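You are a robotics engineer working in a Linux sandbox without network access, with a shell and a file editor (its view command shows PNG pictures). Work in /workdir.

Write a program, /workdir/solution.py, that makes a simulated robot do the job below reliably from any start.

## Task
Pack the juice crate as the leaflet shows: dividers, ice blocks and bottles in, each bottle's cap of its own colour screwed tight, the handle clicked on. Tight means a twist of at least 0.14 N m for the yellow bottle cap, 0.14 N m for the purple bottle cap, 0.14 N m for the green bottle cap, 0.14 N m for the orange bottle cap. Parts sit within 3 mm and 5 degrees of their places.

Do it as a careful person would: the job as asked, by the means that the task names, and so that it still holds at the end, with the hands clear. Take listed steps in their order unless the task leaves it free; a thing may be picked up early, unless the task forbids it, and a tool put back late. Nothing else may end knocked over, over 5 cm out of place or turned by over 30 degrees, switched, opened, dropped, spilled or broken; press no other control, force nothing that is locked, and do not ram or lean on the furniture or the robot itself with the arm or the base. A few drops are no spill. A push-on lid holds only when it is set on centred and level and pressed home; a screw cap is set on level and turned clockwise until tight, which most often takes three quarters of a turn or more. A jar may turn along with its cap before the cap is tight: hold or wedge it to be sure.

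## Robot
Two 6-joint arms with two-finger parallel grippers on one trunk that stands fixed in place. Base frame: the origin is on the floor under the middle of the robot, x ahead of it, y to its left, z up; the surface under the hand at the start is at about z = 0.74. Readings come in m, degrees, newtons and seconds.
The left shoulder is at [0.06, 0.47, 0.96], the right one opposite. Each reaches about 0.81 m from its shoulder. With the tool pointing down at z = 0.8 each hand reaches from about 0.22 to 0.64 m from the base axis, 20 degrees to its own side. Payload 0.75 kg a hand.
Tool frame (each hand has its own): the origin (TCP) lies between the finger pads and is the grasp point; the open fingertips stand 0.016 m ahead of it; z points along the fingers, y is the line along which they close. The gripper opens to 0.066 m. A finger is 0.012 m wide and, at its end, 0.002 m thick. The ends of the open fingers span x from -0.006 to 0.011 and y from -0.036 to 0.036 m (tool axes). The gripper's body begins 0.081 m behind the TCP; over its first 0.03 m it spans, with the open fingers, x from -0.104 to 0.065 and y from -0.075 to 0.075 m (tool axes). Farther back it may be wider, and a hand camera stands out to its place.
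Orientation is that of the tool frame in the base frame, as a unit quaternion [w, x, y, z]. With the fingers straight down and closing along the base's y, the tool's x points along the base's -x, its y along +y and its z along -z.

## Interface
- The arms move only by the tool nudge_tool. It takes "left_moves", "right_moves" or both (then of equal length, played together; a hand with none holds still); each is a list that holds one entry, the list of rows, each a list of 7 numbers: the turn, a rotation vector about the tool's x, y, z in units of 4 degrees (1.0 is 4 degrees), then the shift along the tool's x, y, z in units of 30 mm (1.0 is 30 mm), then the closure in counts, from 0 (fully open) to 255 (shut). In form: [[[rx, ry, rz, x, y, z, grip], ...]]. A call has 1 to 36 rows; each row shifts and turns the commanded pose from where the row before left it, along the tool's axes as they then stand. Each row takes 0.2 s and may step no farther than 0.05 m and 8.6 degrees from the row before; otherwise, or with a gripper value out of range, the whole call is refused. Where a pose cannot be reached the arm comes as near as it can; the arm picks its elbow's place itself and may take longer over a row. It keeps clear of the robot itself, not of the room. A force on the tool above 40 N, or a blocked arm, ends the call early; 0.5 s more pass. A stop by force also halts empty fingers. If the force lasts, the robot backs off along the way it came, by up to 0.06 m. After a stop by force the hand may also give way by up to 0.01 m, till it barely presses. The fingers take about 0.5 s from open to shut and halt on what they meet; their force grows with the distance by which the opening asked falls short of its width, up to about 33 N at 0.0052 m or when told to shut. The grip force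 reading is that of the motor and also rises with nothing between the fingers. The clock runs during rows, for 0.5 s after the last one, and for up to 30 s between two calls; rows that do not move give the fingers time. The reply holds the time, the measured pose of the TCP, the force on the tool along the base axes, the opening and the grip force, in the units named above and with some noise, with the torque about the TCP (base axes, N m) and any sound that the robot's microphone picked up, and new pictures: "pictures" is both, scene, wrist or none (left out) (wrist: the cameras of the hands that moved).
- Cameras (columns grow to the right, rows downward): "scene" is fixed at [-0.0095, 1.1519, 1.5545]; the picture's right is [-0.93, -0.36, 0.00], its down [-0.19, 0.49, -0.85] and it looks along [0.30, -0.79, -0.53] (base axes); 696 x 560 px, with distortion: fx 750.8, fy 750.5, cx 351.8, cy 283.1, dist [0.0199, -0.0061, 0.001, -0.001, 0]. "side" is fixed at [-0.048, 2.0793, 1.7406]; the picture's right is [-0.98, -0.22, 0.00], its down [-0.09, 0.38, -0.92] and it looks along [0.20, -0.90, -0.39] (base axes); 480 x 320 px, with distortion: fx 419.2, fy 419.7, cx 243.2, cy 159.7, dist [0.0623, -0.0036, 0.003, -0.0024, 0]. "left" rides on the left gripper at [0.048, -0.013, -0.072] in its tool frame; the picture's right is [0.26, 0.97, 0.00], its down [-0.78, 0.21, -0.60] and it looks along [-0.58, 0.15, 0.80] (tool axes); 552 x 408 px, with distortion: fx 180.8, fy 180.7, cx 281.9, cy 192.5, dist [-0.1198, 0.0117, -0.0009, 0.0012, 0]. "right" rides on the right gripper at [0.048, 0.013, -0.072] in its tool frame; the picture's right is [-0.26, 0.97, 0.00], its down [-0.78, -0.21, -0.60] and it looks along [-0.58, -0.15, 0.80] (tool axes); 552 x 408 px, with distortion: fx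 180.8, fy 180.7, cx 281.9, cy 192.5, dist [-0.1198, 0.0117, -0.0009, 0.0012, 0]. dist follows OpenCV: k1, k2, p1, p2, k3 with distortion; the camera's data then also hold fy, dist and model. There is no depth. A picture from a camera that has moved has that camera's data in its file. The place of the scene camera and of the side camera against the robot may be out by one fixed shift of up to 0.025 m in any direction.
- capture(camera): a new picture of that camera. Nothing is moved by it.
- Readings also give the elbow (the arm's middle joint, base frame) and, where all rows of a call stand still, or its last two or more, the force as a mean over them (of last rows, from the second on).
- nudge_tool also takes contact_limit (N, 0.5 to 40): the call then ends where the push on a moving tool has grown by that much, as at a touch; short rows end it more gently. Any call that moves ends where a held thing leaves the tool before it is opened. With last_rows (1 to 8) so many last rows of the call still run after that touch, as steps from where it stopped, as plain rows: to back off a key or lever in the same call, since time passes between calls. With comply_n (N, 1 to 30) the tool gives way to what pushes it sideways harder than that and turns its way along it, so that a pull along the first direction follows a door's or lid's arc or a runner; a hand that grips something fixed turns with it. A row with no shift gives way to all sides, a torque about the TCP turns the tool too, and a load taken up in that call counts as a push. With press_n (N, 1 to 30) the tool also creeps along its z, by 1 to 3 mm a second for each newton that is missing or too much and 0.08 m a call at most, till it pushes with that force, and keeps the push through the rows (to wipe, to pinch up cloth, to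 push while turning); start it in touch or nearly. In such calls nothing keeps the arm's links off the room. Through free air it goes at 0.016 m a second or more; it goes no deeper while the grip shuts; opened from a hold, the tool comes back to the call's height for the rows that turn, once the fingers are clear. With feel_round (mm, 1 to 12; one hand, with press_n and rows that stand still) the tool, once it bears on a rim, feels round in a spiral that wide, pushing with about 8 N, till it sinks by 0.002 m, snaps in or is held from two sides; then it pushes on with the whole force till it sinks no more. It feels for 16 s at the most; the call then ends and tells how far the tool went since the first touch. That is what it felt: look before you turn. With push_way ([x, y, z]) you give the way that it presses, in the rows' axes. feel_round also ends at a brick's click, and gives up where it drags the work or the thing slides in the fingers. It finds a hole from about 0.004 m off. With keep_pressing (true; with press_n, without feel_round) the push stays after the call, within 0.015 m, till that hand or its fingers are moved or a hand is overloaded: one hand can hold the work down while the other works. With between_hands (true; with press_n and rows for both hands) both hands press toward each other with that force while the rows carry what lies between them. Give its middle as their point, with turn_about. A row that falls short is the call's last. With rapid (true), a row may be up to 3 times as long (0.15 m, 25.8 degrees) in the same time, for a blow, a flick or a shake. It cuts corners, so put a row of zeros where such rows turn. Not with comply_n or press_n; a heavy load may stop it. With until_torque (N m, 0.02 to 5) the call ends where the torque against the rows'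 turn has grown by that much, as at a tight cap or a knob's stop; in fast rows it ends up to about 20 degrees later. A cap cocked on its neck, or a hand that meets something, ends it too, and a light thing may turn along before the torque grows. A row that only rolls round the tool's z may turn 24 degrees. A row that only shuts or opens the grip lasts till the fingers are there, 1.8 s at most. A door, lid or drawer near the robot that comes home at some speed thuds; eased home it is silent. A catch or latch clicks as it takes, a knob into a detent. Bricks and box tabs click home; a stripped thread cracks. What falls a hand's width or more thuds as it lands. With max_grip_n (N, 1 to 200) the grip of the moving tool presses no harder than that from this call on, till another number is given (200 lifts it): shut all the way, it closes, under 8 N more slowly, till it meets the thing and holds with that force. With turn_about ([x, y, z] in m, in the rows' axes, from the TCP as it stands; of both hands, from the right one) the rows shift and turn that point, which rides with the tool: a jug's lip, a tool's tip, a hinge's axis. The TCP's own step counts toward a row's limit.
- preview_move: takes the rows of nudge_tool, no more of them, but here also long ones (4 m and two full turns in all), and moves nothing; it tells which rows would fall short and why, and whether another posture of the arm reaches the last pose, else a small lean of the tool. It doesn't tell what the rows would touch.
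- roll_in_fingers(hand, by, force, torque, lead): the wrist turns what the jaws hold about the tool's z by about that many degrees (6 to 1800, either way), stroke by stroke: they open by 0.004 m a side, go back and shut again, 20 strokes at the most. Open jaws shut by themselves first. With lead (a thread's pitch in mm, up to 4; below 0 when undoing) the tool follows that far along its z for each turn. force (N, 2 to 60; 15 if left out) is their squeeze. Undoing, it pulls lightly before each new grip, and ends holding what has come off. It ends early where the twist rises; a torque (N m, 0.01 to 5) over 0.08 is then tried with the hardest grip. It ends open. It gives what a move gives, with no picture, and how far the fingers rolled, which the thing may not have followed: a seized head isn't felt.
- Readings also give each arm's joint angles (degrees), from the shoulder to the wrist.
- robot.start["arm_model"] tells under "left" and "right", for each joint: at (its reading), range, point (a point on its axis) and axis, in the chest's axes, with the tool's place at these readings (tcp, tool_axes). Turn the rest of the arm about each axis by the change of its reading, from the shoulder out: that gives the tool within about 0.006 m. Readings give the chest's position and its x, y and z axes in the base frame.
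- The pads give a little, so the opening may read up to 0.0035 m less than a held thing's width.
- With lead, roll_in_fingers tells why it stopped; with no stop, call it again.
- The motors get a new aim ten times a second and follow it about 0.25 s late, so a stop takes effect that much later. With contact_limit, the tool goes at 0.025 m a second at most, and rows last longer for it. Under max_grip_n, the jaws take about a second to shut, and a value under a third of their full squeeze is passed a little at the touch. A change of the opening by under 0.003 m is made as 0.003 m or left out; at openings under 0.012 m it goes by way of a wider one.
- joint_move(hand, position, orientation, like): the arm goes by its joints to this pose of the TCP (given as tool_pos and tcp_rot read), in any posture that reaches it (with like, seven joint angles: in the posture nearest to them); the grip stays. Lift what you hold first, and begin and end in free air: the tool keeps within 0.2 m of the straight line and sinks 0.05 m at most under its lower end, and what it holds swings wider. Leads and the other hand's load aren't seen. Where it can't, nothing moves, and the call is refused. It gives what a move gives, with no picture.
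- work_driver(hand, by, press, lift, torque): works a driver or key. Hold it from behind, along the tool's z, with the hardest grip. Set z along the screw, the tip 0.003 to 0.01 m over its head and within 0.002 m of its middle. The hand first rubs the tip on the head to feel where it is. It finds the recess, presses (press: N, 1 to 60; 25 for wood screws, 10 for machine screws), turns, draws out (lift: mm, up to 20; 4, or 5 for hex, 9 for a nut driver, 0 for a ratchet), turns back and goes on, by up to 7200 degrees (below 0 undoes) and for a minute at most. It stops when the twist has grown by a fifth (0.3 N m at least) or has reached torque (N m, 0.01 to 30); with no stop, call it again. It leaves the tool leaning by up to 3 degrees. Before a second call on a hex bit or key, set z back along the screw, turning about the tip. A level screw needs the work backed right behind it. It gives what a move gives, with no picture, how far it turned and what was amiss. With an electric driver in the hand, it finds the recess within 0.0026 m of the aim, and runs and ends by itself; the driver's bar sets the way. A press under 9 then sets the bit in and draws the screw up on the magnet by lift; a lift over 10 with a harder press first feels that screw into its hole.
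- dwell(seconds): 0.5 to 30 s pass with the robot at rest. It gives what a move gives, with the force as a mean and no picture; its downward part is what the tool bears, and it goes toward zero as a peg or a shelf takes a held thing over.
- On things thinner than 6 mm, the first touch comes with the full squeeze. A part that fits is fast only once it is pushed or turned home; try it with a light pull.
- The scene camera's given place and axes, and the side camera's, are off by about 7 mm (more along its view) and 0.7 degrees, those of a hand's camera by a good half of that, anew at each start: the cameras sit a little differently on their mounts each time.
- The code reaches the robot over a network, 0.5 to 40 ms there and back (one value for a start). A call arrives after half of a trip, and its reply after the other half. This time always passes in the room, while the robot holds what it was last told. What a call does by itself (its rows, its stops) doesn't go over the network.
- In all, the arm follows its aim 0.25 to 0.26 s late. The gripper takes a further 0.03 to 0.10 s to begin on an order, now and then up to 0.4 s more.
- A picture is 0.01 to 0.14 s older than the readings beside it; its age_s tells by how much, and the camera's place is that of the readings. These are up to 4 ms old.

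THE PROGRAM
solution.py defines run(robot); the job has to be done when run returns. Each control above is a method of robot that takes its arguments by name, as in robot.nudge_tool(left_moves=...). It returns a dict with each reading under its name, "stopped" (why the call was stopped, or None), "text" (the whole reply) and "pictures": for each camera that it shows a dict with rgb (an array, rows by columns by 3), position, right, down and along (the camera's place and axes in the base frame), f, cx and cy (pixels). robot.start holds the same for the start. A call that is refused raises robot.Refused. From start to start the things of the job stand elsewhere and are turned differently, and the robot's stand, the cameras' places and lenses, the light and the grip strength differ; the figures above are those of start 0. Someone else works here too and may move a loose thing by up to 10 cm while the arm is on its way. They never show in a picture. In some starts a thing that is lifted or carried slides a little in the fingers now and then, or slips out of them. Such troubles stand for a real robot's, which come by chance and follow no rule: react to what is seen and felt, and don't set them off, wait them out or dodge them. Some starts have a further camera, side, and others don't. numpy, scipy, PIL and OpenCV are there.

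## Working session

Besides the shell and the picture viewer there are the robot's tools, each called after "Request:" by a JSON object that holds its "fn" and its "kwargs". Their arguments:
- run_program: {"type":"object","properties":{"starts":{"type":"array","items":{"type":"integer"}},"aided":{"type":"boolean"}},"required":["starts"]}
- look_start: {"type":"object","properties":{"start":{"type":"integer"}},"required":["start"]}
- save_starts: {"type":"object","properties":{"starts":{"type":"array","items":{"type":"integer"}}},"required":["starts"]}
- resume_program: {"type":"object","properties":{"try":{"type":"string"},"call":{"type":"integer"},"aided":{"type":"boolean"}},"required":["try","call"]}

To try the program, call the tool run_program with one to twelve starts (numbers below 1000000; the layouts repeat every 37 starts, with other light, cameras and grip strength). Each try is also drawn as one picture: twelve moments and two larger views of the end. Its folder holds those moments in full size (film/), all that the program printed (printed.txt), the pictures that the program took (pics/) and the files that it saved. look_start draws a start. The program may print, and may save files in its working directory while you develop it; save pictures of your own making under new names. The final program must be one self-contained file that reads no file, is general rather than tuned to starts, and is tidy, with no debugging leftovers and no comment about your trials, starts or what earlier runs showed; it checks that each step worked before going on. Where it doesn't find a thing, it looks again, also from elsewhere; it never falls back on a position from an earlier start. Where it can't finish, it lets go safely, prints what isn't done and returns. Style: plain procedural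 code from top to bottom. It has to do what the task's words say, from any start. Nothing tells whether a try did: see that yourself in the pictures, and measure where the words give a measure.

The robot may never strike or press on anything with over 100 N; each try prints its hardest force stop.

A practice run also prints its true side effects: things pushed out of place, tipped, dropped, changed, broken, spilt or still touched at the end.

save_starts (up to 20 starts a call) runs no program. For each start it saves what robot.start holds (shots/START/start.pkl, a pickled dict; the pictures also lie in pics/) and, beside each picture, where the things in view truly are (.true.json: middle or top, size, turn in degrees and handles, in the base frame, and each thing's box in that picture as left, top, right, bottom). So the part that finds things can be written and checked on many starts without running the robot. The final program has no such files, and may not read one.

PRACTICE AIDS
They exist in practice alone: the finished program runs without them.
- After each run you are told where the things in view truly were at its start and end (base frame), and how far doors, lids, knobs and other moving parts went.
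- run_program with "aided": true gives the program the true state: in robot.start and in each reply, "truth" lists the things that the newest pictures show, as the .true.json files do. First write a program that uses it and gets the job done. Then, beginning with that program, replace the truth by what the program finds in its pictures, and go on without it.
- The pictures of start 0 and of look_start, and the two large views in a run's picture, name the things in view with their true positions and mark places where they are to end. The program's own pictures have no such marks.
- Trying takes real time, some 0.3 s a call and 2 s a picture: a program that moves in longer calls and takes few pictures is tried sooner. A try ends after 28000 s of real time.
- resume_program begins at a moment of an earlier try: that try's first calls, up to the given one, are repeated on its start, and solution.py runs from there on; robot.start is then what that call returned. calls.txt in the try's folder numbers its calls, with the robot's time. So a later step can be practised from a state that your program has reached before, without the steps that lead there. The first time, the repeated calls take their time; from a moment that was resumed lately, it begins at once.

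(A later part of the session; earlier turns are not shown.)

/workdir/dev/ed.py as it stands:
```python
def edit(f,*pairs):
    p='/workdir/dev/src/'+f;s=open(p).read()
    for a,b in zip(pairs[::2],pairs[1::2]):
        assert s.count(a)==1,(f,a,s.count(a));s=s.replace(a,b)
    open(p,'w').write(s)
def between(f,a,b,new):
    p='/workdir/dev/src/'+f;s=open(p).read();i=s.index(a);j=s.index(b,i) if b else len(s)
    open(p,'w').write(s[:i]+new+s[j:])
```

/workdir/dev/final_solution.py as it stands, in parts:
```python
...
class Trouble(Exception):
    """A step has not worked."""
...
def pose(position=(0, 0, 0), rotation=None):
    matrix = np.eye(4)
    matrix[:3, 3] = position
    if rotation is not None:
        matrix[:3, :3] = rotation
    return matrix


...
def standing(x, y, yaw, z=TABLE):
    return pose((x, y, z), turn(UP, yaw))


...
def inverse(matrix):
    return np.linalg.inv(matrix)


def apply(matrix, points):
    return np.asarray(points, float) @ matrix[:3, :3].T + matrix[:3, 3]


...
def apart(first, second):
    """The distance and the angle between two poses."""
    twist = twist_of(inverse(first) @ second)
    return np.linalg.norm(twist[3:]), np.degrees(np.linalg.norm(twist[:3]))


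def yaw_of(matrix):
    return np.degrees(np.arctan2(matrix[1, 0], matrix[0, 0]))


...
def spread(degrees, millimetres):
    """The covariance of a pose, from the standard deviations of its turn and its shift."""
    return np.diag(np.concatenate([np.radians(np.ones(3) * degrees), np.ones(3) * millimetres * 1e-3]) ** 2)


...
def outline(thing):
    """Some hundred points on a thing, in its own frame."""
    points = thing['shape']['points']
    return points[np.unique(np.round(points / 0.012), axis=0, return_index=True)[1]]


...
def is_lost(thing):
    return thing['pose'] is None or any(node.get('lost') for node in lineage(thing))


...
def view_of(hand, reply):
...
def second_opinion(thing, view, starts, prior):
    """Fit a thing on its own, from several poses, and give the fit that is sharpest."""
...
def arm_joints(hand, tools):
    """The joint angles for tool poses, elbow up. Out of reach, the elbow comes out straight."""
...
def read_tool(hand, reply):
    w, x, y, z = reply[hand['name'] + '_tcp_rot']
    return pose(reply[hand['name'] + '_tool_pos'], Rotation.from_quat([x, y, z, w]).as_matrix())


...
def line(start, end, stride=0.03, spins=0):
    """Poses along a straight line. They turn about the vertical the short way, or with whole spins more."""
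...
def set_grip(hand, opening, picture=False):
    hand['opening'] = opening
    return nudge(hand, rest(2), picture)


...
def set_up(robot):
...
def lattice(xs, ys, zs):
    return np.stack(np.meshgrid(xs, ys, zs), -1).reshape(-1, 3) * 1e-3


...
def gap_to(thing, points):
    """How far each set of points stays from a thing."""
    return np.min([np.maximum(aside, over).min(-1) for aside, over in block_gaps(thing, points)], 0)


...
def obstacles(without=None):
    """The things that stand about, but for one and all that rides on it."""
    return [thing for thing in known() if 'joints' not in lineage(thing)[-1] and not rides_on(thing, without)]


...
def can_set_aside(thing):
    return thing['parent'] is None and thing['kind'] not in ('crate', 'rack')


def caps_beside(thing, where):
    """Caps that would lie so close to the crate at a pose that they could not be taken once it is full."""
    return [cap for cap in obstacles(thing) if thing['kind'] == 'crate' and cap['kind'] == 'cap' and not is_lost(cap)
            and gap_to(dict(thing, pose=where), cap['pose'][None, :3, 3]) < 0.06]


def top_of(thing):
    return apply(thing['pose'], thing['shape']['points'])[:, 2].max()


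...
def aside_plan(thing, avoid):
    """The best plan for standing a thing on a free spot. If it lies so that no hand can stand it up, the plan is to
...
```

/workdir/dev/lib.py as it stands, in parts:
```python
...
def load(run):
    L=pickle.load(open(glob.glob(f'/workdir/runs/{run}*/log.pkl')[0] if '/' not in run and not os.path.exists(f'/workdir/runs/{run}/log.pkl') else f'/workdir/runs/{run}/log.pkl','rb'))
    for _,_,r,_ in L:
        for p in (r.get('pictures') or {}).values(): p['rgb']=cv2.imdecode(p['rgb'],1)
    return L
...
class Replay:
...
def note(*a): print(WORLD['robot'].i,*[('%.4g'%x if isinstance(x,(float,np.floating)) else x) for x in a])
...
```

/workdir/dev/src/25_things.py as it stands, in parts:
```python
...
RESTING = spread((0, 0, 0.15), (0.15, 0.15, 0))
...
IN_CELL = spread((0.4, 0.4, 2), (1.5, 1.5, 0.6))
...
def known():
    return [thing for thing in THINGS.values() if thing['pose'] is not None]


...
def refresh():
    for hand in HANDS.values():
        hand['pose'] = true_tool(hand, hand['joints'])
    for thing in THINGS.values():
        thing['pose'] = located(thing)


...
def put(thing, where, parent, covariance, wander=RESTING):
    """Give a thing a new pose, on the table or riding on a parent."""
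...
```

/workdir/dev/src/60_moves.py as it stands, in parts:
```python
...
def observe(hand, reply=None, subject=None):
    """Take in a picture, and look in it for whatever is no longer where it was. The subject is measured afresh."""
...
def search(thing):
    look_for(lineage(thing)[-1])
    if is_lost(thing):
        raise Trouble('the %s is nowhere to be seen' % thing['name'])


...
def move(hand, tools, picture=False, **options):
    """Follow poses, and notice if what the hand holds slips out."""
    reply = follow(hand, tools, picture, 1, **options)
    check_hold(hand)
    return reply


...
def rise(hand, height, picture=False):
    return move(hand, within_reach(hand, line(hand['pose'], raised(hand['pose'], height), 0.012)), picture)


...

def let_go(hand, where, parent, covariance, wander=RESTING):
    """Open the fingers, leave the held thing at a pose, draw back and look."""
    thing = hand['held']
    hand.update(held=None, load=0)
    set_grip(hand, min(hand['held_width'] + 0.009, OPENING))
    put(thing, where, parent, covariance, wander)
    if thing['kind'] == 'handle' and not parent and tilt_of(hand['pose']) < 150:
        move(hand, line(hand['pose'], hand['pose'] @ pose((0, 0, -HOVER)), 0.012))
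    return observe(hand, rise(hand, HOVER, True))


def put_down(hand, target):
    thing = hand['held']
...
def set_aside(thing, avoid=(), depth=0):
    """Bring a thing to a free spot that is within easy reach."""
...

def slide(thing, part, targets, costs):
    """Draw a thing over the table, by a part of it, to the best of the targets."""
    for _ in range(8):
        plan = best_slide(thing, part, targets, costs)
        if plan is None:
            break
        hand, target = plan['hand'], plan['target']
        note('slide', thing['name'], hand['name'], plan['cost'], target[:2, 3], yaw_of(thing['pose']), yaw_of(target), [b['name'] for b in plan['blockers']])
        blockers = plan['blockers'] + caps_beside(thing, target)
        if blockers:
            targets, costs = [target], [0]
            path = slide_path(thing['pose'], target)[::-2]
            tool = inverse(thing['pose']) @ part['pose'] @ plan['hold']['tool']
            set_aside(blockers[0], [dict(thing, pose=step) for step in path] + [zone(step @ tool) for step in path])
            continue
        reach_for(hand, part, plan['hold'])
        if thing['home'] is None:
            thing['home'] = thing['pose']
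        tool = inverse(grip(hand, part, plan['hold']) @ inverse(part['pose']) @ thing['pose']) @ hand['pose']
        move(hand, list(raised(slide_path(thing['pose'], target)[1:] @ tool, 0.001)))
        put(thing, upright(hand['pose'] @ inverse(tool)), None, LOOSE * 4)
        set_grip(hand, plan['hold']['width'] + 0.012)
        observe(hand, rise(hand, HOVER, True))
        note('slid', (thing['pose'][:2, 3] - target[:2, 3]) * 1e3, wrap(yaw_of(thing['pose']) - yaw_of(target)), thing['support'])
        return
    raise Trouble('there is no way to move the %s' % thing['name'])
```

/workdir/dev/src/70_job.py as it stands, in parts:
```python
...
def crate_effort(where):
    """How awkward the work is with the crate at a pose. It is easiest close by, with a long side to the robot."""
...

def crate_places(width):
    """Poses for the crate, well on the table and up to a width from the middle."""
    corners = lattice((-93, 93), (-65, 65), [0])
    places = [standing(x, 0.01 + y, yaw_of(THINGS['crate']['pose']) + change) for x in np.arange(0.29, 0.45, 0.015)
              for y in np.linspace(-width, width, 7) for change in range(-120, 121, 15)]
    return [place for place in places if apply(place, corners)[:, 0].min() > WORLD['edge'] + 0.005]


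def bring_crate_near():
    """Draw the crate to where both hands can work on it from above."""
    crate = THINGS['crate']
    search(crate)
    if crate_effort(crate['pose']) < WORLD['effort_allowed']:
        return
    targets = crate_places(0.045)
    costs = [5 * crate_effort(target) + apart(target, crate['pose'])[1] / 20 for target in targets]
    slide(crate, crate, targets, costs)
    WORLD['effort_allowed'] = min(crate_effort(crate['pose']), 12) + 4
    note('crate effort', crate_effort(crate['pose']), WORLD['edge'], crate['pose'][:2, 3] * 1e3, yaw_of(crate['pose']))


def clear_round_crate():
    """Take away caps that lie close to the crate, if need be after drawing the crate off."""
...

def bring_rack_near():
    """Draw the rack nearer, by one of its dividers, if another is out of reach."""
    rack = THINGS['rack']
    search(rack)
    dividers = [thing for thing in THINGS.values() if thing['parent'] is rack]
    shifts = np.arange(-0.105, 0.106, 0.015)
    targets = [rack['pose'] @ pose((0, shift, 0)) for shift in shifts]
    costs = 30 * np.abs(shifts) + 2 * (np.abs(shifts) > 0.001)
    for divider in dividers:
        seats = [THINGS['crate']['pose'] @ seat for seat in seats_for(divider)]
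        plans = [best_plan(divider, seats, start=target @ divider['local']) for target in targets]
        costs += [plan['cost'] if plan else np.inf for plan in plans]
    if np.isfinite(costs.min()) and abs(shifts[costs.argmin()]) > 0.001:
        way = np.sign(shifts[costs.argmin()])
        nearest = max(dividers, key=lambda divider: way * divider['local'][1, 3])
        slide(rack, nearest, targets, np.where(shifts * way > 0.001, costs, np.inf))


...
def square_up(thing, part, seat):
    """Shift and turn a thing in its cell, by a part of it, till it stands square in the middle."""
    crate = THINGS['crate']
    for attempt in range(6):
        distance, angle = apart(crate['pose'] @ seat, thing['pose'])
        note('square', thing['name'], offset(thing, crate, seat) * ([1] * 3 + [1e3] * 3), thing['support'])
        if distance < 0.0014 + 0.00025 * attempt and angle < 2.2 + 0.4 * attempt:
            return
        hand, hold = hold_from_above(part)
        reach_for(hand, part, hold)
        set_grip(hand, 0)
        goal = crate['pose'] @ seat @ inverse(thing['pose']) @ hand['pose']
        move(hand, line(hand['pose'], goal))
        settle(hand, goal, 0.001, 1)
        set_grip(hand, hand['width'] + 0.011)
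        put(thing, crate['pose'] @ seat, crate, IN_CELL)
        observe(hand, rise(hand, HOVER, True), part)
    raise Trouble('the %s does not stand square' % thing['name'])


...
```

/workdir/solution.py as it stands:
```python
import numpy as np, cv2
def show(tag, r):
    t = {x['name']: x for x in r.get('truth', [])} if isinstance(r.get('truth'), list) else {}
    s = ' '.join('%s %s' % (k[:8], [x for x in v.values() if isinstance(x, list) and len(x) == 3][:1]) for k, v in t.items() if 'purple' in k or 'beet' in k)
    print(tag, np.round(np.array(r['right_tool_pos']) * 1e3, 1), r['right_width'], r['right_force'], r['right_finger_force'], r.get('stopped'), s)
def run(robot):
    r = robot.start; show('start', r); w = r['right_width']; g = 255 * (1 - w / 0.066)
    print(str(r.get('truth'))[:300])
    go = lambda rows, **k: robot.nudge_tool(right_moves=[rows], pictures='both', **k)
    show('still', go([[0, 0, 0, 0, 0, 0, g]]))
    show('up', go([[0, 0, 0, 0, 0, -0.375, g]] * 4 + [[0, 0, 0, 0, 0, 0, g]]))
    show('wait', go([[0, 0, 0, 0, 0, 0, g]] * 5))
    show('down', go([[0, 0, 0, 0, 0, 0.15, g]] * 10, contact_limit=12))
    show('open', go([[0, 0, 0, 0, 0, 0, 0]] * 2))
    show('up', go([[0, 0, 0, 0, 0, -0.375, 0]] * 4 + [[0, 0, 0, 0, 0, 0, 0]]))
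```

Request:
{"fn": "resume_program", "kwargs": {"try": "023_start31", "call": 492, "aided": true}}

```text
start 31: the program ran to its end; ended at 1226 s after 6 calls; force stops 0; side effects: none; picture: runs/026_start31/film.png
truly, at the start (base frame, m): juice crate middle [0.45, -0.06, 0.78], turned -95.0 degrees; short divider middle [0.399, 0.181, 0.775], turned -101.0 degrees; short divider middle [0.44, 0.173, 0.775], turned -101.0 degrees; long divider middle [0.481, 0.165, 0.775], turned -101.0 degrees; ice block middle [0.328, -0.096, 0.792], turned -20.0 degrees; ice block middle [0.476, 0.41, 0.792], turned 138.0 degrees; lemon juice bottle middle [0.508, -0.3, 0.8], turned -36.0 degrees; beetroot juice bottle middle [0.357, -0.341, 0.8], turned -105.0 degrees; apple juice bottle middle [0.58, -0.178, 0.8], turned 2.0 degrees; carrot juice bottle middle [0.428, -0.489, 0.8], turned -118.0 degrees; yellow bottle cap middle [0.224, -0.2, 0.748], turned 27.0 degrees; purple bottle cap middle [0.519, -0.395, 0.748], turned 130.0 degrees; green bottle cap middle [0.297, -0.005, 0.748], turned -76.0 degrees; orange bottle cap middle [0.341, -0.237, 0.748], turned 127.0 degrees; carrying handle middle [0.465, 0.318, 0.804], turned -10.0 degrees; divider rack middle [0.44, 0.173, 0.751], turned -101.0 degrees
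truly, at the end (base frame, m): juice crate middle [0.308, 0.009, 0.78], turned -105.0 degrees; short divider middle [0.315, 0.036, 0.777], turned -15.0 degrees; short divider middle [0.301, -0.018, 0.777], turned -15.0 degrees; long divider middle [0.307, 0.01, 0.777], turned -105.0 degrees; ice block middle [0.281, 0.016, 0.8], turned 76.0 degrees; ice block middle [0.338, 0.001, 0.8], turned 166.0 degrees; lemon juice bottle middle [0.294, 0.07, 0.808], turned -15.0 degrees; beetroot juice bottle middle [0.266, -0.04, 0.808], turned -16.0 degrees; apple juice bottle middle [0.352, 0.057, 0.808], turned -15.0 degrees; carrot juice bottle middle [0.32, -0.052, 0.808], turned 165.0 degrees; yellow bottle cap middle [0.294, 0.07, 0.863], turned -103.0 degrees; purple bottle cap middle [0.266, -0.04, 0.863], turned -151.0 degrees; green bottle cap middle [0.352, 0.057, 0.863], turned -118.0 degrees; orange bottle cap middle [0.32, -0.052, 0.863], turned -121.0 degrees; carrying handle middle [0.465, 0.318, 0.804], turned -10.0 degrees; divider rack middle [0.436, 0.174, 0.751], turned -101.0 degrees
start [271.5 -45.8 870.7] 0.0482 [0.8, 1.7, -0.9] 0.0 None beetroot [[0.265, -0.036, 0.808]] purple b [[0.265, -0.036, 0.863]]
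[{'name': 'juice crate', 'centre': [0.308, 0.009, 0.78], 'size': [0.23, 0.129, 0.08], 'yaw': -105.0, 'tilt': 0, 'foot_top_z': [0.74, 0.82]}, {'name': 'short divider', 'centre': [0.315, 0.036, 0.777], 'size': [0.116, 0.005, 0.058], 'yaw': -15.0, 'tilt': 0, 'foot_top_z': [0.748, 0.806]}, {'name': 'sho
still [271.5 -45.9 870.7] 0.0482 [0.6, 1.5, -0.2] 0.0 None beetroot [[0.265, -0.036, 0.808]] purple b [[0.265, -0.036, 0.863]]
up [270.5 -49.5 904.5] 0.0482 [-0.6, -0.2, -4.1] 0.0 None beetroot [[0.264, -0.037, 0.839]] purple b [[0.265, -0.04, 0.894]]
wait [270.6 -49.  905.5] 0.0482 [0.7, -0.6, -4.5] 0.0 None beetroot [[0.265, -0.037, 0.84]] purple b [[0.265, -0.039, 0.895]]
down [272.6 -46.1 878.3] 0.0482 [0.7, -0.4, -1.3] 0.1 None beetroot [[0.266, -0.036, 0.813]] purple b [[0.267, -0.036, 0.868]]
open [272.6 -46.1 877.9] 0.066 [-0.1, 0.4, 1.3] 0.1 None beetroot [[0.266, -0.04, 0.808]] purple b [[0.266, -0.04, 0.863]]
up [271.2 -48.3 907.9] 0.066 [-0.4, 0.8, -0.6] 0.0 None beetroot [[0.266, -0.04, 0.808]] purple b [[0.266, -0.04, 0.863]]
```

```bash
cd /workdir/dev; cp final_solution.py ../solution.py; grep -n "^def " src/25_things.py src/20_see.py; sed -n '/^def second_opinion/,/^def [a-z_]*(.*$/p' src/25_things.py | head -40; sed -n '/^def seen/,/^def measure/p' src/25_things.py | head -60; cat t24.py | head -30
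```

```text
src/25_things.py:34:def add_part(name, kind, solids):
src/25_things.py:43:def add_parts():
src/25_things.py:62:def outline(thing):
src/25_things.py:68:def known():
src/25_things.py:72:def lineage(node):
src/25_things.py:77:def rides_on(thing, carrier):
src/25_things.py:81:def is_lost(thing):
src/25_things.py:85:def has_fallen(thing):
src/25_things.py:89:def located(node):
src/25_things.py:96:def refresh():
src/25_things.py:103:def loosen(thing, covariance):
src/25_things.py:107:def put(thing, where, parent, covariance, wander=RESTING):
src/25_things.py:116:def lose(thing):
src/25_things.py:124:def fit(view, things, scenery, nodes, prior):
src/25_things.py:188:def stand_in(model, where):
src/25_things.py:192:def told_camera(picture):
src/25_things.py:197:def find_tint(picture):
src/25_things.py:211:def find_mount(hand, reply):
src/25_things.py:233:def view_of(hand, reply):
src/25_things.py:244:def measure(view):
src/25_things.py:255:def seen(thing):
src/25_things.py:260:def missed(thing):
src/25_things.py:271:def assembly(thing):
src/25_things.py:283:def colour_plan(views, frees, colour, height):
src/25_things.py:295:def likely_places(model, period, views, others, near):
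src/25_things.py:330:def second_opinion(thing, view, starts, prior):
src/25_things.py:339:def coloured_body(thing):
src/25_things.py:345:def upended(thing):
src/25_things.py:350:def recheck_turn(thing, view):
src/25_things.py:364:def colour_space(thing, views, others, points):
src/25_things.py:378:def tumbled_places(thing, views, others):
src/25_things.py:405:def seats_for(thing):
src/25_things.py:421:def nests(thing, others):
src/25_things.py:436:def trial_fits(model, place, prior, views, others, count, share):
src/25_things.py:448:def detect(thing, views):
src/20_see.py:9:def develop(picture, tint, camera):
src/20_see.py:18:def colour_map(view, colour):
src/20_see.py:34:def project(view, points):
src/20_see.py:49:def in_sight(view, points, free=None):
src/20_see.py:56:def pixel_slopes(view, points):
src/20_see.py:62:def sample(image, pixels):
src/20_see.py:67:def silhouette(view, things, margin):
src/20_see.py:80:def cast(origin, targets, things):
src/20_see.py:106:def visible_edges(view, thing, scenery):
src/20_see.py:137:def likeness(view, colours, pixels):
src/20_see.py:146:def find_edges(view, thing, edges, search):
src/20_see.py:182:def edge_errors(view, match):
def second_opinion(thing, view, starts, prior):
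    """Fit a thing on its own, from several poses, and give the fit that is sharpest."""
    others = [other for other in known() if other is not thing and not is_lost(other)]
    trials = [stand_in(thing['shape'], start) for start in starts]
    for trial in trials:
        fit(dict(view, hand=None), [trial], others + [trial], [trial], prior)
    return max(trials, key=lambda trial: trial['sharpness'])


def coloured_body(thing):
def seen(thing):
    """Whether the last picture showed a thing where it is thought to be."""
    return thing['expected'] > 6 and thing['support'] > 0.5


def missed(thing):
    """Whether the last picture should have shown a thing, and did not."""
    return thing['expected'] > 12 and thing['support'] < 0.3 and thing['filled'] < 0.45


# ---------------------------------------------------------------- finding things

CELL = 0.005
GRID = np.stack(np.meshgrid(np.arange(0.12, 0.82, CELL), np.arange(-0.8, 0.75, CELL), indexing='ij'), -1)


def assembly(thing):
    """The shape of a thing with all that rides on it."""
    solids = []
    for part in THINGS.values():
        if rides_on(part, thing):
            frame = np.eye(4)
            for node in lineage(part)[:-len(lineage(thing))]:
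                frame = node['local'] @ frame
            solids += [placed(solid, frame) for solid in part['shape']['solids']]
    return shape(solids)


def colour_plan(views, frees, colour, height):
    """A plan of the table at a height: above zero where the pictures show the colour, below where they do not."""
    points = np.c_[GRID.reshape(-1, 2), np.full(GRID.size // 2, TABLE + height)]
    total, count = np.zeros((2, *GRID.shape[:2]), np.float32)
    for view, free in zip(views, frees):
        pixels, shown = in_sight(view, points, free)
        shown = (shown & (np.linalg.norm(points - view['camera'][:3, 3], axis=1) < 0.6)).reshape(total.shape)
        total += (sample(colour_map(view, colour), pixels.reshape(GRID.shape)) - 0.3) * shown
        count += shown
    return cv2.GaussianBlur(total / np.maximum(count, 1), (0, 0), 0.6)


def likely_places(model, period, views, others, near):
    """The few poses on the table at which the colours of a model agree best with the pictures."""
    frees = [view['free'] & ~silhouette(view, others, 2) for view in views]
    fine = np.arange(-0.1375, 0.138, CELL / 2)
    section = np.stack(np.meshgrid(fine, fine, indexing='ij'), -1)
    yaws = np.arange(-period / 2, period / 2, 10) + (0 if near is None else yaw_of(near))
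    scores, total = np.zeros((len(yaws), *GRID.shape[:2]), np.float32), 0
    for height in np.array([0.12, 0.42, 0.68, 0.92]) * model['points'][:, 2].max():
        for colour in sorted({solid['colour'] for solid in model['solids']} & set(COLOURS)):
            inside = np.zeros(section.shape[:2], np.uint8)
            for solid in model['solids']:
                if solid['colour'] == colour:
                    sides = section @ solid['normals'][:, :2].T + height * solid['normals'][:, 2]
                    inside[np.all(sides < solid['offsets'], -1)] = 1
            if not inside.any():
                continue
            hull = cv2.fillConvexPoly(0 * inside, cv2.convexHull(cv2.findNonZero(inside)), 1)
            around = cv2.dilate(hull, np.ones((15, 15))) - cv2.dilate(hull, np.ones((5, 5)))
            stencil = (inside / inside.sum() - 0.5 * around / around.sum()).astype(np.float32)
            plan = colour_plan(views, frees, colour, height)
from lib import *
import lib
def state_at(run,ck,i):
    L=load(run)
    h,t,w=pickle.load(open(f'/workdir/runs/{run}/state_{ck}.pkl','rb'));HANDS.update(h);THINGS.update(t);WORLD.update(w,robot=Replay(L))
    st=L[i+1][3]
    for n,h in HANDS.items(): h.update(st['hands'][n]);h['width']=L[i][2][n+'_width'];h['held']=None
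    for n,t in THINGS.items():
        s=st['things'][n];t['pose']=s['pose'];t['lost']=s['lost']
    for n,t in THINGS.items():
        p=st['things'][n]['parent'];t['parent']=HANDS.get(p) or THINGS.get(p);t['local']=inverse(t['parent']['pose'])@t['pose'] if p else t['pose']
        if p in HANDS: HANDS[p]['held']=t
    return L
if __name__=='__main__':
    L=state_at('020_start19',352,365)
    h=HANDS['right'];print(h['joints'],h['pose'][:3,3],LOWEST,HIGHEST)
    cap=THINGS['purple cap'];b=THINGS['purple bottle']
    plan=best_plan(cap,[b['pose']@standing(0,0,y,CAP_SET_ON) for y in range(0,360,30)])
    goal=raised(cap['pose']@plan['hold']['tool'],HOVER);print(arm_joints(h,goal),goal[:3,3])
    for spins in (0,-1,1):
        c=np.array([h['pose']]+line(h['pose'],goal,0.02,spins));print(spins);print(arm_joints(h,within_reach(h,c))[::2])
    L=load('020_start16');print(L[189][2]['right_joint angles'],L[190][2]['right_joint angles'],L[190][2]['right_tool_pos'],L[190][2]['right_force'])
    F=[f for f in pickle.load(open('../runs/020_start16/follows.pkl','rb')) if f['call']==190][0];print(F['goals'][:16],F['end'])
```

```bash
cd /workdir/dev; cp -r src src_bak5; cat ed.py; python - <<'E'
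from ed import *
edit('src/60_moves.py',
'''def let_go(hand, where, parent, covariance, wander=RESTING):''',
'''def draw_back(hand, thing):
    """Lift the open hand off a thing. If the picture shows it caught on a finger, set it back and open wider."""
    low = hand['pose']
    for _ in range(3):
        reply = rise(hand, HOVER, True)
        view = view_of(hand, reply)
        resting, caught = (second_opinion(thing, view, [start @ thing['pose']], spread(3, 3))
                           for start in (np.eye(4), hand['pose'] @ inverse(low)))
        if caught['sharpness'] < max(resting['sharpness'] + 0.25, 0.6):
            return reply
        note('CAUGHT', thing['name'], resting['sharpness'], caught['sharpness'])
        move(hand, line(hand['pose'], low, 0.005), contact_limit=12)
        set_grip(hand, min(hand['opening'] + 0.009, OPENING))
    raise Trouble('the %s clings to the fingers' % thing['name'])


def let_go(hand, where, parent, covariance, wander=RESTING):''',
'''    return observe(hand, rise(hand, HOVER, True))


def put_down''','''    return observe(hand, draw_back(hand, thing))


def put_down''',
'''def slide(thing, part, targets, costs):
    """Draw a thing over the table, by a part of it, to the best of the targets."""''',
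'''def slide(thing, part, targets, costs, staying=()):
    """Draw a thing over the table, by a part of it, to the best of the targets. What is in its way is set aside
    first, but for the things that are to stay."""''',
'''        blockers = plan['blockers'] + caps_beside(thing, target)
''','''        blockers = [other for other in plan['blockers'] + caps_beside(thing, target) if other['name'] not in staying]
''')
between('src/70_job.py','def crate_places(width):','def bring_rack_near','''def crate_places(xs, ys, turns):
    """Those poses for the crate that are well on the table."""
    corners = lattice((-93, 93), (-65, 65), [0])
    places = [standing(x, y, yaw_of(THINGS['crate']['pose']) + change) for x, y, change in product(xs, ys, turns)]
    return [place for place in places if apply(place, corners)[:, 0].min() > WORLD['edge'] + 0.005]


def is_close(thing, where):
    """Whether a thing lies within a hand's room of the crate at a pose."""
    return gap_to(dict(THINGS['crate'], pose=where), apply(thing['pose'], outline(thing))) < 0.042


def draw_crate_off(crate):
    """Draw the crate off low things that lie too close to it to be taken, and set them aside."""
    hemmed = [thing for thing in obstacles(crate) if can_set_aside(thing) and not is_lost(thing)
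              and top_of(thing) < TABLE + 0.06 and is_close(thing, crate['pose']) and not aside_plan(thing, ())]
    if not hemmed:
        return
    x, y = crate['pose'][:2, 3]
    targets = [target for target in crate_places(x + np.linspace(-0.1, 0.1, 9), y + np.linspace(-0.2, 0.2, 17), TURNS)
               if not any(is_close(thing, target) for thing in hemmed)]
    costs = [np.dot(apart(target, crate['pose']), (30, 0.05)) for target in targets]
    note('HEMMED', [thing['name'] for thing in hemmed])
    slide(crate, crate, targets, costs, [thing['name'] for thing in hemmed])
    for thing in hemmed:
        set_aside(thing)


def bring_crate_near(crate):
    """Draw the crate to where both hands can work on it from above."""
    if crate_effort(crate['pose']) < WORLD['effort_allowed']:
        return
    targets = crate_places(np.arange(0.29, 0.45, 0.015), np.linspace(-0.035, 0.055, 7), range(-120, 121, 15))
    costs = [5 * crate_effort(target) + apart(target, crate['pose'])[1] / 20 for target in targets]
    slide(crate, crate, targets, costs)
    WORLD['effort_allowed'] = min(crate_effort(crate['pose']), 12) + 4
    note('crate effort', crate_effort(crate['pose']), WORLD['edge'], crate['pose'][:2, 3] * 1e3, yaw_of(crate['pose']))


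def make_room():
    """Have the crate at hand, with no cap close beside it."""
    crate = THINGS['crate']
    search(crate)
    draw_crate_off(crate)
    bring_crate_near(crate)
    for cap in caps_beside(crate, crate['pose']):
        set_aside(cap)


''')
edit('src/70_job.py','y + np.linspace(-0.2, 0.2, 17), TURNS)','y + np.linspace(-0.2, 0.2, 17), (-30, 0, 30))',
'''    targets = [target for target in crate_places(x + np.linspace(-0.1, 0.1, 9), y + np.linspace(-0.2, 0.2, 17), (-30, 0, 30))
               if not any(is_close(thing, target) for thing in hemmed)]
''','''    places = crate_places(x + np.linspace(-0.1, 0.1, 9), y + np.linspace(-0.2, 0.2, 17), (-30, 0, 30))
    targets = [place for place in places if not any(is_close(thing, place) for thing in hemmed)]
''',
'''        set_grip(hand, hand['width'] + 0.011)
        put(thing, crate['pose'] @ seat, crate, IN_CELL)
        observe(hand, rise(hand, HOVER, True), part)
''','''        set_grip(hand, min(hand['width'] + 0.018, OPENING))
        put(thing, crate['pose'] @ seat, crate, IN_CELL)
        observe(hand, draw_back(hand, part), part)
''')
edit('src/80_run.py','''            bring_crate_near()
            clear_round_crate()
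            bring_crate_near()
''','''            make_room()
''')
E
grep -n "def bring_rack_near" -B6 src/70_job.py; cat build.sh; cat lib.py; cat t9.py | head -60
```

```text
def edit(f,*pairs):
    p='/workdir/dev/src/'+f;s=open(p).read()
    for a,b in zip(pairs[::2],pairs[1::2]):
        assert s.count(a)==1,(f,a,s.count(a));s=s.replace(a,b)
    open(p,'w').write(s)
def between(f,a,b,new):
    p='/workdir/dev/src/'+f;s=open(p).read();i=s.index(a);j=s.index(b,i) if b else len(s)
    open(p,'w').write(s[:i]+new+s[j:])
45-        if best_plan(cap, *free_spots(cap)) is None:
46-            targets = [target for target in crate_places(0.11) if not caps_beside(crate, target)]
47-            slide(crate, crate, targets, [np.dot(apart(target, crate['pose']), (30, 0.1)) for target in targets])
48-        set_aside(cap)
49-
50-
51:def bring_rack_near():
#!/bin/bash
# usage: build.sh [test file]  -> /workdir/solution.py (development build)
cd /workdir/dev; cat src/[1-8]*.py $1 src/99_dev.py > /workdir/solution.py; python -m py_compile /workdir/solution.py
import glob,pickle,json,time,sys
for f in sorted(glob.glob('/workdir/dev/src/[1-8]*.py')): exec(compile(open(f).read(),f,'exec'))
from ut import sheet
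np.set_printoptions(precision=2,suppress=True,linewidth=200)
def load(run):
    L=pickle.load(open(glob.glob(f'/workdir/runs/{run}*/log.pkl')[0] if '/' not in run and not os.path.exists(f'/workdir/runs/{run}/log.pkl') else f'/workdir/runs/{run}/log.pkl','rb'))
    for _,_,r,_ in L:
        for p in (r.get('pictures') or {}).values(): p['rgb']=cv2.imdecode(p['rgb'],1)
    return L
import os
class Replay:
    replay=True;Refused=RuntimeError
    def __init__(s,L): s.L=L;s.start=L[0][2];s.i=0;s.log=[0];s.last=s.start
    def __getattr__(s,name):
        def call(**kw):
            s.i+=1
            if s.i>=len(s.L)-1: raise StopIteration
            s.log.append(0);s.last=s.L[s.i][2];return s.last
        return call
def note(*a): print(WORLD['robot'].i,*[('%.4g'%x if isinstance(x,(float,np.floating)) else x) for x in a])
def note_matches(view, matches): view['matches'] = matches
def force_of(h): return 0
COL={'lemon':'yellow','beetroot':'purple','apple':'green','carrot':'orange'}
def truth_errors(truth):
    out={}
    for t in known():
        k=t['kind'];c=[x for x in truth if 'leaflet' not in x['name'] and (dict(crate='crate',rack='rack',short='short',long='long',ice='ice',handle='handle').get(k,'#') in x['name'] or (k=='cap' and x['name']==t['name'].replace('cap','bottle cap')) or (k=='bottle' and x['name'].endswith('bottle') and COL[x['name'].split()[0]] in t['name']))]
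        if not c: continue
        x=min(c,key=lambda x:np.linalg.norm(t['pose'][:2,3]-x['centre'][:2]))
        out[t['name']]=np.r_[(t['pose'][:2,3]-x['centre'][:2])*1e3,wrap(yaw_of(t['pose'])-x['yaw'],t['period']) if k!='cap' else 0]
    return out
def draw(v,scale=2,crop=None):
    im=cv2.resize(np.clip(v['rgb'],0,255).astype(np.uint8),None,fx=scale,fy=scale,interpolation=cv2.INTER_CUBIC)
    for m in v.get('matches',[]):
        e,pts,_=edge_errors(v,m); px=project(v,pts)[0]
        for p,ee,w,c in zip(px,e,m['weight'],m['counts']):
            col=(255,0,0) if w==0 else ((0,255,255) if c==0 else (0,255,0)) if abs(ee)<0.8 else (255,0,255)
            cv2.circle(im,tuple(int(x) for x in np.round(((p+0.5)*scale-0.5)*4)),3,col,-1,cv2.LINE_AA,2)
    if crop: im=im[int(crop[1]*scale):int(crop[3]*scale),int(crop[0]*scale):int(crop[2]*scale)]
    return im
TRUTHS=pickle.load(open('/workdir/dev/truths.pkl','rb'))
_start=pickle.load(open('/workdir/shots/0/start.pkl','rb'))
def from_truth(k,edge=None):
    class R: start=_start;i=0;log=[0]
    set_up(R);ice=iter(('first ice block','second ice block'));T=TRUTHS[k]
    for x in T:
        n=x['name']
        name='crate' if n=='juice crate' else 'rack' if 'rack' in n else 'handle' if 'handle' in n else next(ice) if n=='ice block' else n.replace(' bottle','') if n.endswith('cap') else COL[n.split()[0]]+' bottle' if n.endswith('bottle') else None
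        if name: put(THINGS[name],standing(*x['centre'][:2],x['yaw']),None,LOOSE)
    if THINGS['rack']['pose'] is None:
        ld=[x for x in T if x['name']=='long divider'][0];sd=[x for x in T if x['name']=='short divider'][0]
        P=standing(*ld['centre'][:2],ld['yaw'])
        if apply(inverse(P),sd['centre'])[1]>0: P=P@standing(0,0,180,0)
        put(THINGS['rack'],P@pose((0,-0.042,0)),None,LOOSE)
    ys=[y for t in known() for y in apply(t['pose'],outline(t))[:,1]];WORLD['sides']=(min(ys+[-.4]),max(ys+[.4]))
    WORLD.update(edge=edge or min(0.3,min(t['pose'][0,3] for t in known())-0.06));[widen_depth(t) for t in known()]
    for h in HANDS.values(): h['joints']=arm_joints(h,lookout(h,*LOOKOUTS[-1]))
    refresh()
def plan_view(scale=400,extra=()):
    im=np.full((int(.65*scale),int(1.4*scale),3),255,np.uint8)
    P=lambda p:np.c_[(0.7-p[:,1])*scale,(0.8-p[:,0])*scale].astype(np.int32)
    C=dict(wood=(170,120,60),teal=(0,150,140),blue=(40,110,220),white=(200,200,200),steel=(90,90,90),green=(60,170,30),yellow=(220,200,0),purple=(140,30,130),orange=(255,120,0))
    cv2.polylines(im,[P(np.c_[WORLD['depth'],GRID[0,:,1]])],False,(200,0,0));cv2.polylines(im,[P(np.array([[WORLD['edge'],-1],[WORLD['edge'],1]]))],False,(0,0,0))
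    for t in list(known())+list(extra):
        for i,s in enumerate(t['shape']['solids']):
            cv2.polylines(im,[cv2.convexHull(P(apply(t['pose'],s['edges'][:,0])))],True,C[s['colour']])
    return im
def view_at(L,i,name=None,match=True):
    """the picture of call i, with the state after it was taken in"""
    set_up(Replay(L));st=L[i+1][3];r=L[i][2];name=name or list(r['pictures'])[0]
    for n,h in HANDS.items(): h.update(st['hands'][n]);h['width']=r[n+'_width']
    for n,t in THINGS.items(): s=st['things'][n];t.update(pose=s['pose'],local=s['pose'],parent=None,lost=False)
    v=view_of(HANDS[name],r);v['matches']=[]
    for t in known() if match else ():
        e=visible_edges(v,t,known())
        if e: v['matches'].append(find_edges(v,t,e,3))
    return v
from mock import *
def note2(*a):
    if a[0]=='plan' and (a[2] is None or a[2][1]>3.5): N['log'].append('%s %s'%(a[1],a[2] and '%s %.1f %d'%a[2][:3]))
    if a[0]=='aside' and not a[5]: N['log'].append('aside '+a[1])
    if a[0]=='slid': N['log'].append('slid')
    if a[0]=='crate effort': N['log'].append('effort %.1f'%a[1])
    if a[0]=='watch': N['log'].append('watch %.1f %s %s'%a[1:])
    if a[0]=='TROUBLE': N['log'].append('TROUBLE %s'%a[1])
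    if a[0]=='return rack': N['log'].append('return %.2f'%a[1])
G['note']=note2;_su=set_up
for k in map(int,sys.argv[1:]):
    G['set_up']=_su;from_truth(k);G['set_up']=lambda r:0;N['log']=[];t=time.time();WORLD['robot'].Refused=KeyboardInterrupt
    run(None)
    print(k,'%.0fs'%(time.time()-t),' | '.join(N['log']))Traceback (most recent call last):
  File "<stdin>", line 2, in <module>
  File "/workdir/dev/ed.py", line 2, in edit
    p='/workdir/dev/src/'+f;s=open(p).read()
                              ~~~~^^^
FileNotFoundError: [Errno 2] No such file or directory: '/workdir/dev/src/src/60_moves.py'
```

```bash
cd /workdir/dev; python - <<'E'
from ed import *
edit('60_moves.py',
'''def let_go(hand, where, parent, covariance, wander=RESTING):''',
'''def draw_back(hand, thing):
    """Lift the open hand off a thing. If the picture shows it caught on a finger, set it back and open wider."""
    low = hand['pose']
    for _ in range(3):
        reply = rise(hand, HOVER, True)
        view = view_of(hand, reply)
        resting, caught = (second_opinion(thing, view, [shift @ thing['pose']], spread(3, 3))['sharpness']
                           for shift in (np.eye(4), hand['pose'] @ inverse(low)))
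        if caught < max(resting + 0.25, 0.6):
            return reply
        note('CAUGHT', thing['name'], resting, caught)
        move(hand, line(hand['pose'], low, 0.005), contact_limit=12)
        set_grip(hand, min(hand['opening'] + 0.009, OPENING))
    raise Trouble('the %s clings to the fingers' % thing['name'])


def let_go(hand, where, parent, covariance, wander=RESTING):''',
'''    return observe(hand, rise(hand, HOVER, True))


def put_down''','''    return observe(hand, draw_back(hand, thing))


def put_down''',
'''def slide(thing, part, targets, costs):
    """Draw a thing over the table, by a part of it, to the best of the targets."""''',
'''def slide(thing, part, targets, costs, staying=()):
    """Draw a thing over the table, by a part of it, to the best of the targets. What is in its way is set aside
    first, but for the things named as staying."""''',
'''        blockers = plan['blockers'] + caps_beside(thing, target)
''','''        blockers = [other for other in plan['blockers'] + caps_beside(thing, target) if other['name'] not in staying]
''')
between('70_job.py','def crate_places(width):','def bring_rack_near','''def crate_places(xs, ys, turns):
    """Those poses for the crate that are well on the table."""
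    corners = lattice((-93, 93), (-65, 65), [0])
    places = [standing(x, y, yaw_of(THINGS['crate']['pose']) + change) for x, y, change in product(xs, ys, turns)]
    return [place for place in places if apply(place, corners)[:, 0].min() > WORLD['edge'] + 0.005]


def is_close(thing, where):
    """Whether a thing lies within a hand's room of the crate at a pose."""
    return gap_to(dict(THINGS['crate'], pose=where), apply(thing['pose'], outline(thing))) < 0.042


def draw_crate_off(crate):
    """Draw the crate off low things that lie too close to it to be taken, and set them aside."""
    hemmed = [thing for thing in obstacles(crate) if can_set_aside(thing) and not is_lost(thing)
              and top_of(thing) < TABLE + 0.06 and is_close(thing, crate['pose']) and not aside_plan(thing, ())]
    if not hemmed:
        return
    x, y = crate['pose'][:2, 3]
    places = crate_places(x + np.linspace(-0.1, 0.1, 9), y + np.linspace(-0.2, 0.2, 17), (-30, 0, 30))
    targets = [place for place in places if not any(is_close(thing, place) for thing in hemmed)]
    costs = [np.dot(apart(target, crate['pose']), (30, 0.05)) for target in targets]
    note('HEMMED', [thing['name'] for thing in hemmed])
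    slide(crate, crate, targets, costs, [thing['name'] for thing in hemmed])
    for thing in hemmed:
        set_aside(thing)


def bring_crate_near(crate):
    """Draw the crate to where both hands can work on it from above."""
    if crate_effort(crate['pose']) < WORLD['effort_allowed']:
        return
    targets = crate_places(np.arange(0.29, 0.45, 0.015), np.linspace(-0.035, 0.055, 7), range(-120, 121, 15))
    costs = [5 * crate_effort(target) + apart(target, crate['pose'])[1] / 20 for target in targets]
    slide(crate, crate, targets, costs)
    WORLD['effort_allowed'] = min(crate_effort(crate['pose']), 12) + 4
    note('crate effort', crate_effort(crate['pose']), WORLD['edge'], crate['pose'][:2, 3] * 1e3, yaw_of(crate['pose']))


def make_room():
    """Have the crate at hand, with no cap close beside it."""
    crate = THINGS['crate']
    search(crate)
    draw_crate_off(crate)
    bring_crate_near(crate)
    for cap in caps_beside(crate, crate['pose']):
        set_aside(cap)


''')
edit('70_job.py',
'''        set_grip(hand, hand['width'] + 0.011)
        put(thing, crate['pose'] @ seat, crate, IN_CELL)
        observe(hand, rise(hand, HOVER, True), part)
''','''        set_grip(hand, min(hand['width'] + 0.018, OPENING))
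        put(thing, crate['pose'] @ seat, crate, IN_CELL)
        observe(hand, draw_back(hand, part), part)
''')
edit('80_run.py','''            bring_crate_near()
            clear_round_crate()
            bring_crate_near()
''','''            make_room()
''')
E
cat mock.py; sed -n '/^def fit/,/^def stand_in/p' src/25_things.py | tail -32;  sed -n '/^def view_of/,/^def seen/p' src/25_things.py
```

```text
from lib import *
import lib
G=vars(lib);N=dict(rows=0,gap=[],log=[])
def follow_(hand,tools,picture=False,pause=0,**o):
    tools=np.array(tools);J=arm_joints(hand,tools)
    if np.any((J<LOWEST-8)|(J>HIGHEST+8)): N['log'].append('LIMIT %s'%J[np.any((J<LOWEST-8)|(J>HIGHEST+8),1)][0])
    hand['joints']=J[-1];N['rows']+=len(tools);refresh();return dict(stopped=None)
def set_grip_(hand,opening,picture=False):
    hand['opening']=opening;hand['width']=opening or N['w']
def observe_(hand,reply=None,subject=None):
    for t in known(): t.update(support=1,expected=50,filled=1)
_grip=grip
def grip_(hand,thing,hold): N['w']=hold['width'];return _grip(hand,thing,hold)
_route=route
def route_(hand,goal):
    T=_route(hand,goal);p=hand_points(hand['opening'] or hand['width'])
    if hand['held']: p=np.vstack([p,apply(hand['held']['local'],outline(hand['held']))])
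    g,n=min((gap_to(t,carried(np.array(T),p)).min(),t['name']) for t in obstacles())
    if g<0.007: N['log'].append('GAP %.0f %s %s'%(g*1e3,n,hand['held'] and hand['held']['name']))
    return T
def note_(*a):
    if a[0] in N.get('show',()): N['log'].append(' '.join('%.3g'%x if isinstance(x,(float,np.floating)) else str(x) for x in a))
G.update(follow=follow_,set_grip=set_grip_,observe=observe_,grip=grip_,route=route_,note=note_,recheck_turn=lambda *a:0)

def lower_(hand,base,seat,*a): hand['held']['kind'] in ('handle','bottle') and post_watch(hand,raised(base['pose']@seat,FITS[hand['held']['kind']][0]*1e-3+.006));move(hand,line(hand['pose'],tool_for(hand['held'],base['pose']@seat)));WORLD['snapped']=True
def roll_(hand,**o):
    for t in known():
        if t['kind']=='cap' and t['parent']: t['local']=pose((0,0,CAP_HOME))
    return {'fingers rolled':30,'strokes':5,'stopped':'torque'}
G.update(lower_in=lower_,roll=roll_,survey=lambda:0)
G.update(checkpoint=lambda n:0,nudge=lambda *a,**k:0)
_ft=from_truth
def from_truth(k):
    _ft(k)
    for h in HANDS.values(): h['mount']=pose((0.048,-0.013*h['side'],-0.072))
                rows = rows_for(match['thing'], points, slopes)
                weights = match['weight'] / (1 + (errors / scale / match['search']) ** 2) ** 2 * 3 / match['search']
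                system += rows.T @ (rows * weights[:, None])
                pull -= rows.T @ (errors * weights)
            posterior = np.linalg.solve(np.eye(len(prior)) + prior @ system, prior)
            step = posterior @ (system @ moved + pull) - moved
            moved += step
            for node in nodes:
                if 'joints' in node:
                    node['errors'] += step[columns[id(node)]]
                    node['pose'] = true_tool(node, node['joints'])
                elif node['local'] is not None:
                    node['local'] = node['local'] @ twisted(step[columns[id(node)]])
            for thing in things:
                thing['pose'] = located(thing)
            if view['hand']:
                view['camera'] = view['hand']['pose'] @ view['hand']['mount']
        rounds -= all(item['search'] == 3 for item in shown)
        for item in shown:
            if item['search'] > 3:
                item['edges'] = visible_edges(view, item['thing'], scenery) or item['edges']
            item['search'] = max(3, item['search'] * 0.6)
    for match in matches:
        errors = np.where(match['weight'] > 0, np.abs(edge_errors(view, match)[0]), 9)
        shares = match['counts'] / max(match['counts'].sum(), 1e-6)
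        match['thing'].update(expected=match['counts'].sum(), support=shares @ (errors < 1.2),
                              sharpness=shares @ ramp(errors, 1.2, 0), filled=shares @ match['filled'])
    note_matches(view, matches)
    return (posterior + posterior.T) / 2


def stand_in(model, where):
def view_of(hand, reply):
    view = develop(reply['pictures'][hand['name']], hand['tint'], hand['pose'] @ hand['mount'])
    view['free'] = ~silhouette(view, [stand_in(shape(finger_solids(hand['width'])), hand['pose'])], 3)
    view['free'][312:] = False
    for other in HANDS.values():
        if other is not hand:
            view['free'] &= ~silhouette(view, [stand_in(shape(hand_solids(other['width'])), other['pose'])], 4)
    view.update(hand=hand, joints=hand['joints'])
    return view


def measure(view):
    """Bring the hand and all known things into line with a picture."""
    for hand in HANDS.values():
        hand['slopes'] = error_slopes(hand)
    for thing in known():
        loosen(thing, thing['wander'])
    things = [thing for thing in known() if not is_lost(thing)]
    WORLD['covariance'] = fit(view, things, things, [*HANDS.values(), *THINGS.values()], WORLD['covariance'])
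    refresh()


def seen(thing):
```

Request:
{"fn": "save_starts", "kwargs": {"starts": [20,21,22,23,24,25,26,27,28,29,30,31]}}

```text
shots/20: start.pkl, pics/000_scene.true.json, pics/000_right.true.json, pics/000_left.true.json, pics/000_side.true.json
shots/21: start.pkl, pics/000_scene.true.json, pics/000_right.true.json, pics/000_left.true.json, pics/000_side.true.json
shots/22: start.pkl, pics/000_scene.true.json, pics/000_right.true.json, pics/000_left.true.json, pics/000_side.true.json
shots/23: start.pkl, pics/000_scene.true.json, pics/000_right.true.json, pics/000_left.true.json, pics/000_side.true.json
shots/24: start.pkl, pics/000_scene.true.json, pics/000_right.true.json, pics/000_left.true.json, pics/000_side.true.json
shots/25: start.pkl, pics/000_scene.true.json, pics/000_right.true.json, pics/000_left.true.json, pics/000_side.true.json
shots/26: start.pkl, pics/000_scene.true.json, pics/000_right.true.json, pics/000_left.true.json, pics/000_side.true.json
shots/27: start.pkl, pics/000_scene.true.json, pics/000_right.true.json, pics/000_left.true.json, pics/000_side.true.json
shots/28: start.pkl, pics/000_scene.true.json, pics/000_right.true.json, pics/000_left.true.json, pics/000_side.true.json
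shots/29: start.pkl, pics/000_scene.true.json, pics/000_right.true.json, pics/000_left.true.json, pics/000_side.true.json
shots/30: start.pkl, pics/000_scene.true.json, pics/000_right.true.json, pics/000_left.true.json, pics/000_side.true.json
shots/31: start.pkl, pics/000_scene.true.json, pics/000_right.true.json, pics/000_left.true.json, pics/000_side.true.json
```

```bash
cd /workdir/dev; sed -n '/^def stand_in/,/^def told/p' src/25_things.py; cat > t27.py <<'E'
from lib import *
# false alarms of draw_back on logged releases
out=[]
for run in sys.argv[1:]:
    L=load(run);set_up(Replay(L))
    for i in range(2,len(L)-2):
        n,kw,r,st=L[i];p=L[i-1]
        if n!='nudge_tool' or p[0]!='nudge_tool' or not r.get('pictures'): continue
        name=list(r['pictures'])[0]
        if p[2][name+'_width']-L[i-2][2][name+'_width']<0.004 or L[i-2][2][name+'_finger_force']<3: continue
        for m,h in HANDS.items(): h.update(st['hands'][m]);h['width']=r[m+'_width']
        for m,t in THINGS.items(): s=st['things'][m];t.update(pose=s['pose'],local=s['pose'],parent=None,lost=False)
        h=HANDS[name];low=h['pose'].copy();h['joints']=arm_joints(h,read_tool(h,r));refresh()
        c=[t for t in known() if t['kind'] not in('crate','rack')]
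        t=min(c,key=lambda t:min(np.linalg.norm(apply(t['pose'],np.array(q[0])*1e-3)-apply(low,PAD)) for q in HOLDS[t['kind']]))
        t0=time.time();v=view_of(h,r)
        a,b=(second_opinion(t,v,[s@t['pose']],spread(3,3)) for s in (np.eye(4),h['pose']@inverse(low)))
        out.append((b['sharpness']-a['sharpness'],a['sharpness'],b['sharpness'],b['expected'],t['name'],run,i,time.time()-t0))
out.sort(reverse=True);print(len(out),'mean time',np.mean([o[-1] for o in out]))
for o in out[:8]: print('%.2f %.2f %.2f %.0f %s %s %d'%o[:7])
print('max caught',max(o[2] for o in out))
E
ls ../runs | grep -E "^02[12]" | xargs -P 4 -n 4 python t27.py
```

```text
def stand_in(model, where):
    return dict(shape=model, local=where, pose=where, parent=None, slopes=np.eye(6))


def told_camera(picture):
94 mean time 0.1783009260258776
0.04 0.01 0.05 54 first ice block 021_start46 97
0.00 0.00 0.00 0 yellow cap 021_start49 32
0.00 0.00 0.00 0 first ice block 021_start46 31
-0.00 0.89 0.88 19 long divider 021_start46 86
-0.10 0.14 0.03 55 second ice block 021_start50 181
-0.14 0.85 0.71 29 first short divider 021_start46 49
-0.15 0.86 0.71 94 long divider 021_start47 92
-0.16 0.85 0.70 109 long divider 021_start49 109
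max caught 0.884700526753155
92 mean time 0.18587859298871912
0.06 0.79 0.85 5 orange cap 021_start19 43
0.00 0.00 0.00 0 orange cap 021_start38 57
0.00 0.00 0.00 0 green cap 021_start40 80
0.00 0.00 0.00 0 first ice block 021_start39 61
-0.11 0.83 0.72 99 long divider 021_start38 104
-0.12 0.33 0.21 25 yellow bottle 021_start38 316
-0.12 0.91 0.79 17 long divider 021_start40 131
-0.16 0.91 0.75 103 long divider 021_start19 96
max caught 0.8503314578821843
97 mean time 0.17957807570388637
0.00 0.00 0.00 0 yellow cap 021_start44 70
0.00 0.00 0.00 0 purple bottle 021_start41 58
0.00 0.00 0.00 0 orange cap 021_start45 58
-0.05 0.89 0.84 16 long divider 021_start44 125
-0.16 0.82 0.66 21 first short divider 021_start44 85
-0.17 0.27 0.09 34 green bottle 021_start45 348
-0.20 0.91 0.71 109 long divider 021_start43 110
-0.20 0.28 0.08 42 purple bottle 021_start41 441
max caught 0.8379267563751898
107 mean time 0.18175426376200168
0.06 0.04 0.10 38 yellow bottle 022_start47 164
0.00 0.86 0.86 16 long divider 022_start40 124
0.00 0.00 0.00 0 orange cap 022_start38 54
0.00 0.00 0.00 0 green cap 022_start40 75
0.00 0.00 0.00 0 first ice block 022_start51 79
-0.12 0.86 0.74 99 long divider 022_start47 94
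-0.15 0.30 0.15 42 green bottle 022_start38 456
-0.17 0.85 0.68 95 long divider 022_start38 101
max caught 0.8621107806354311
```

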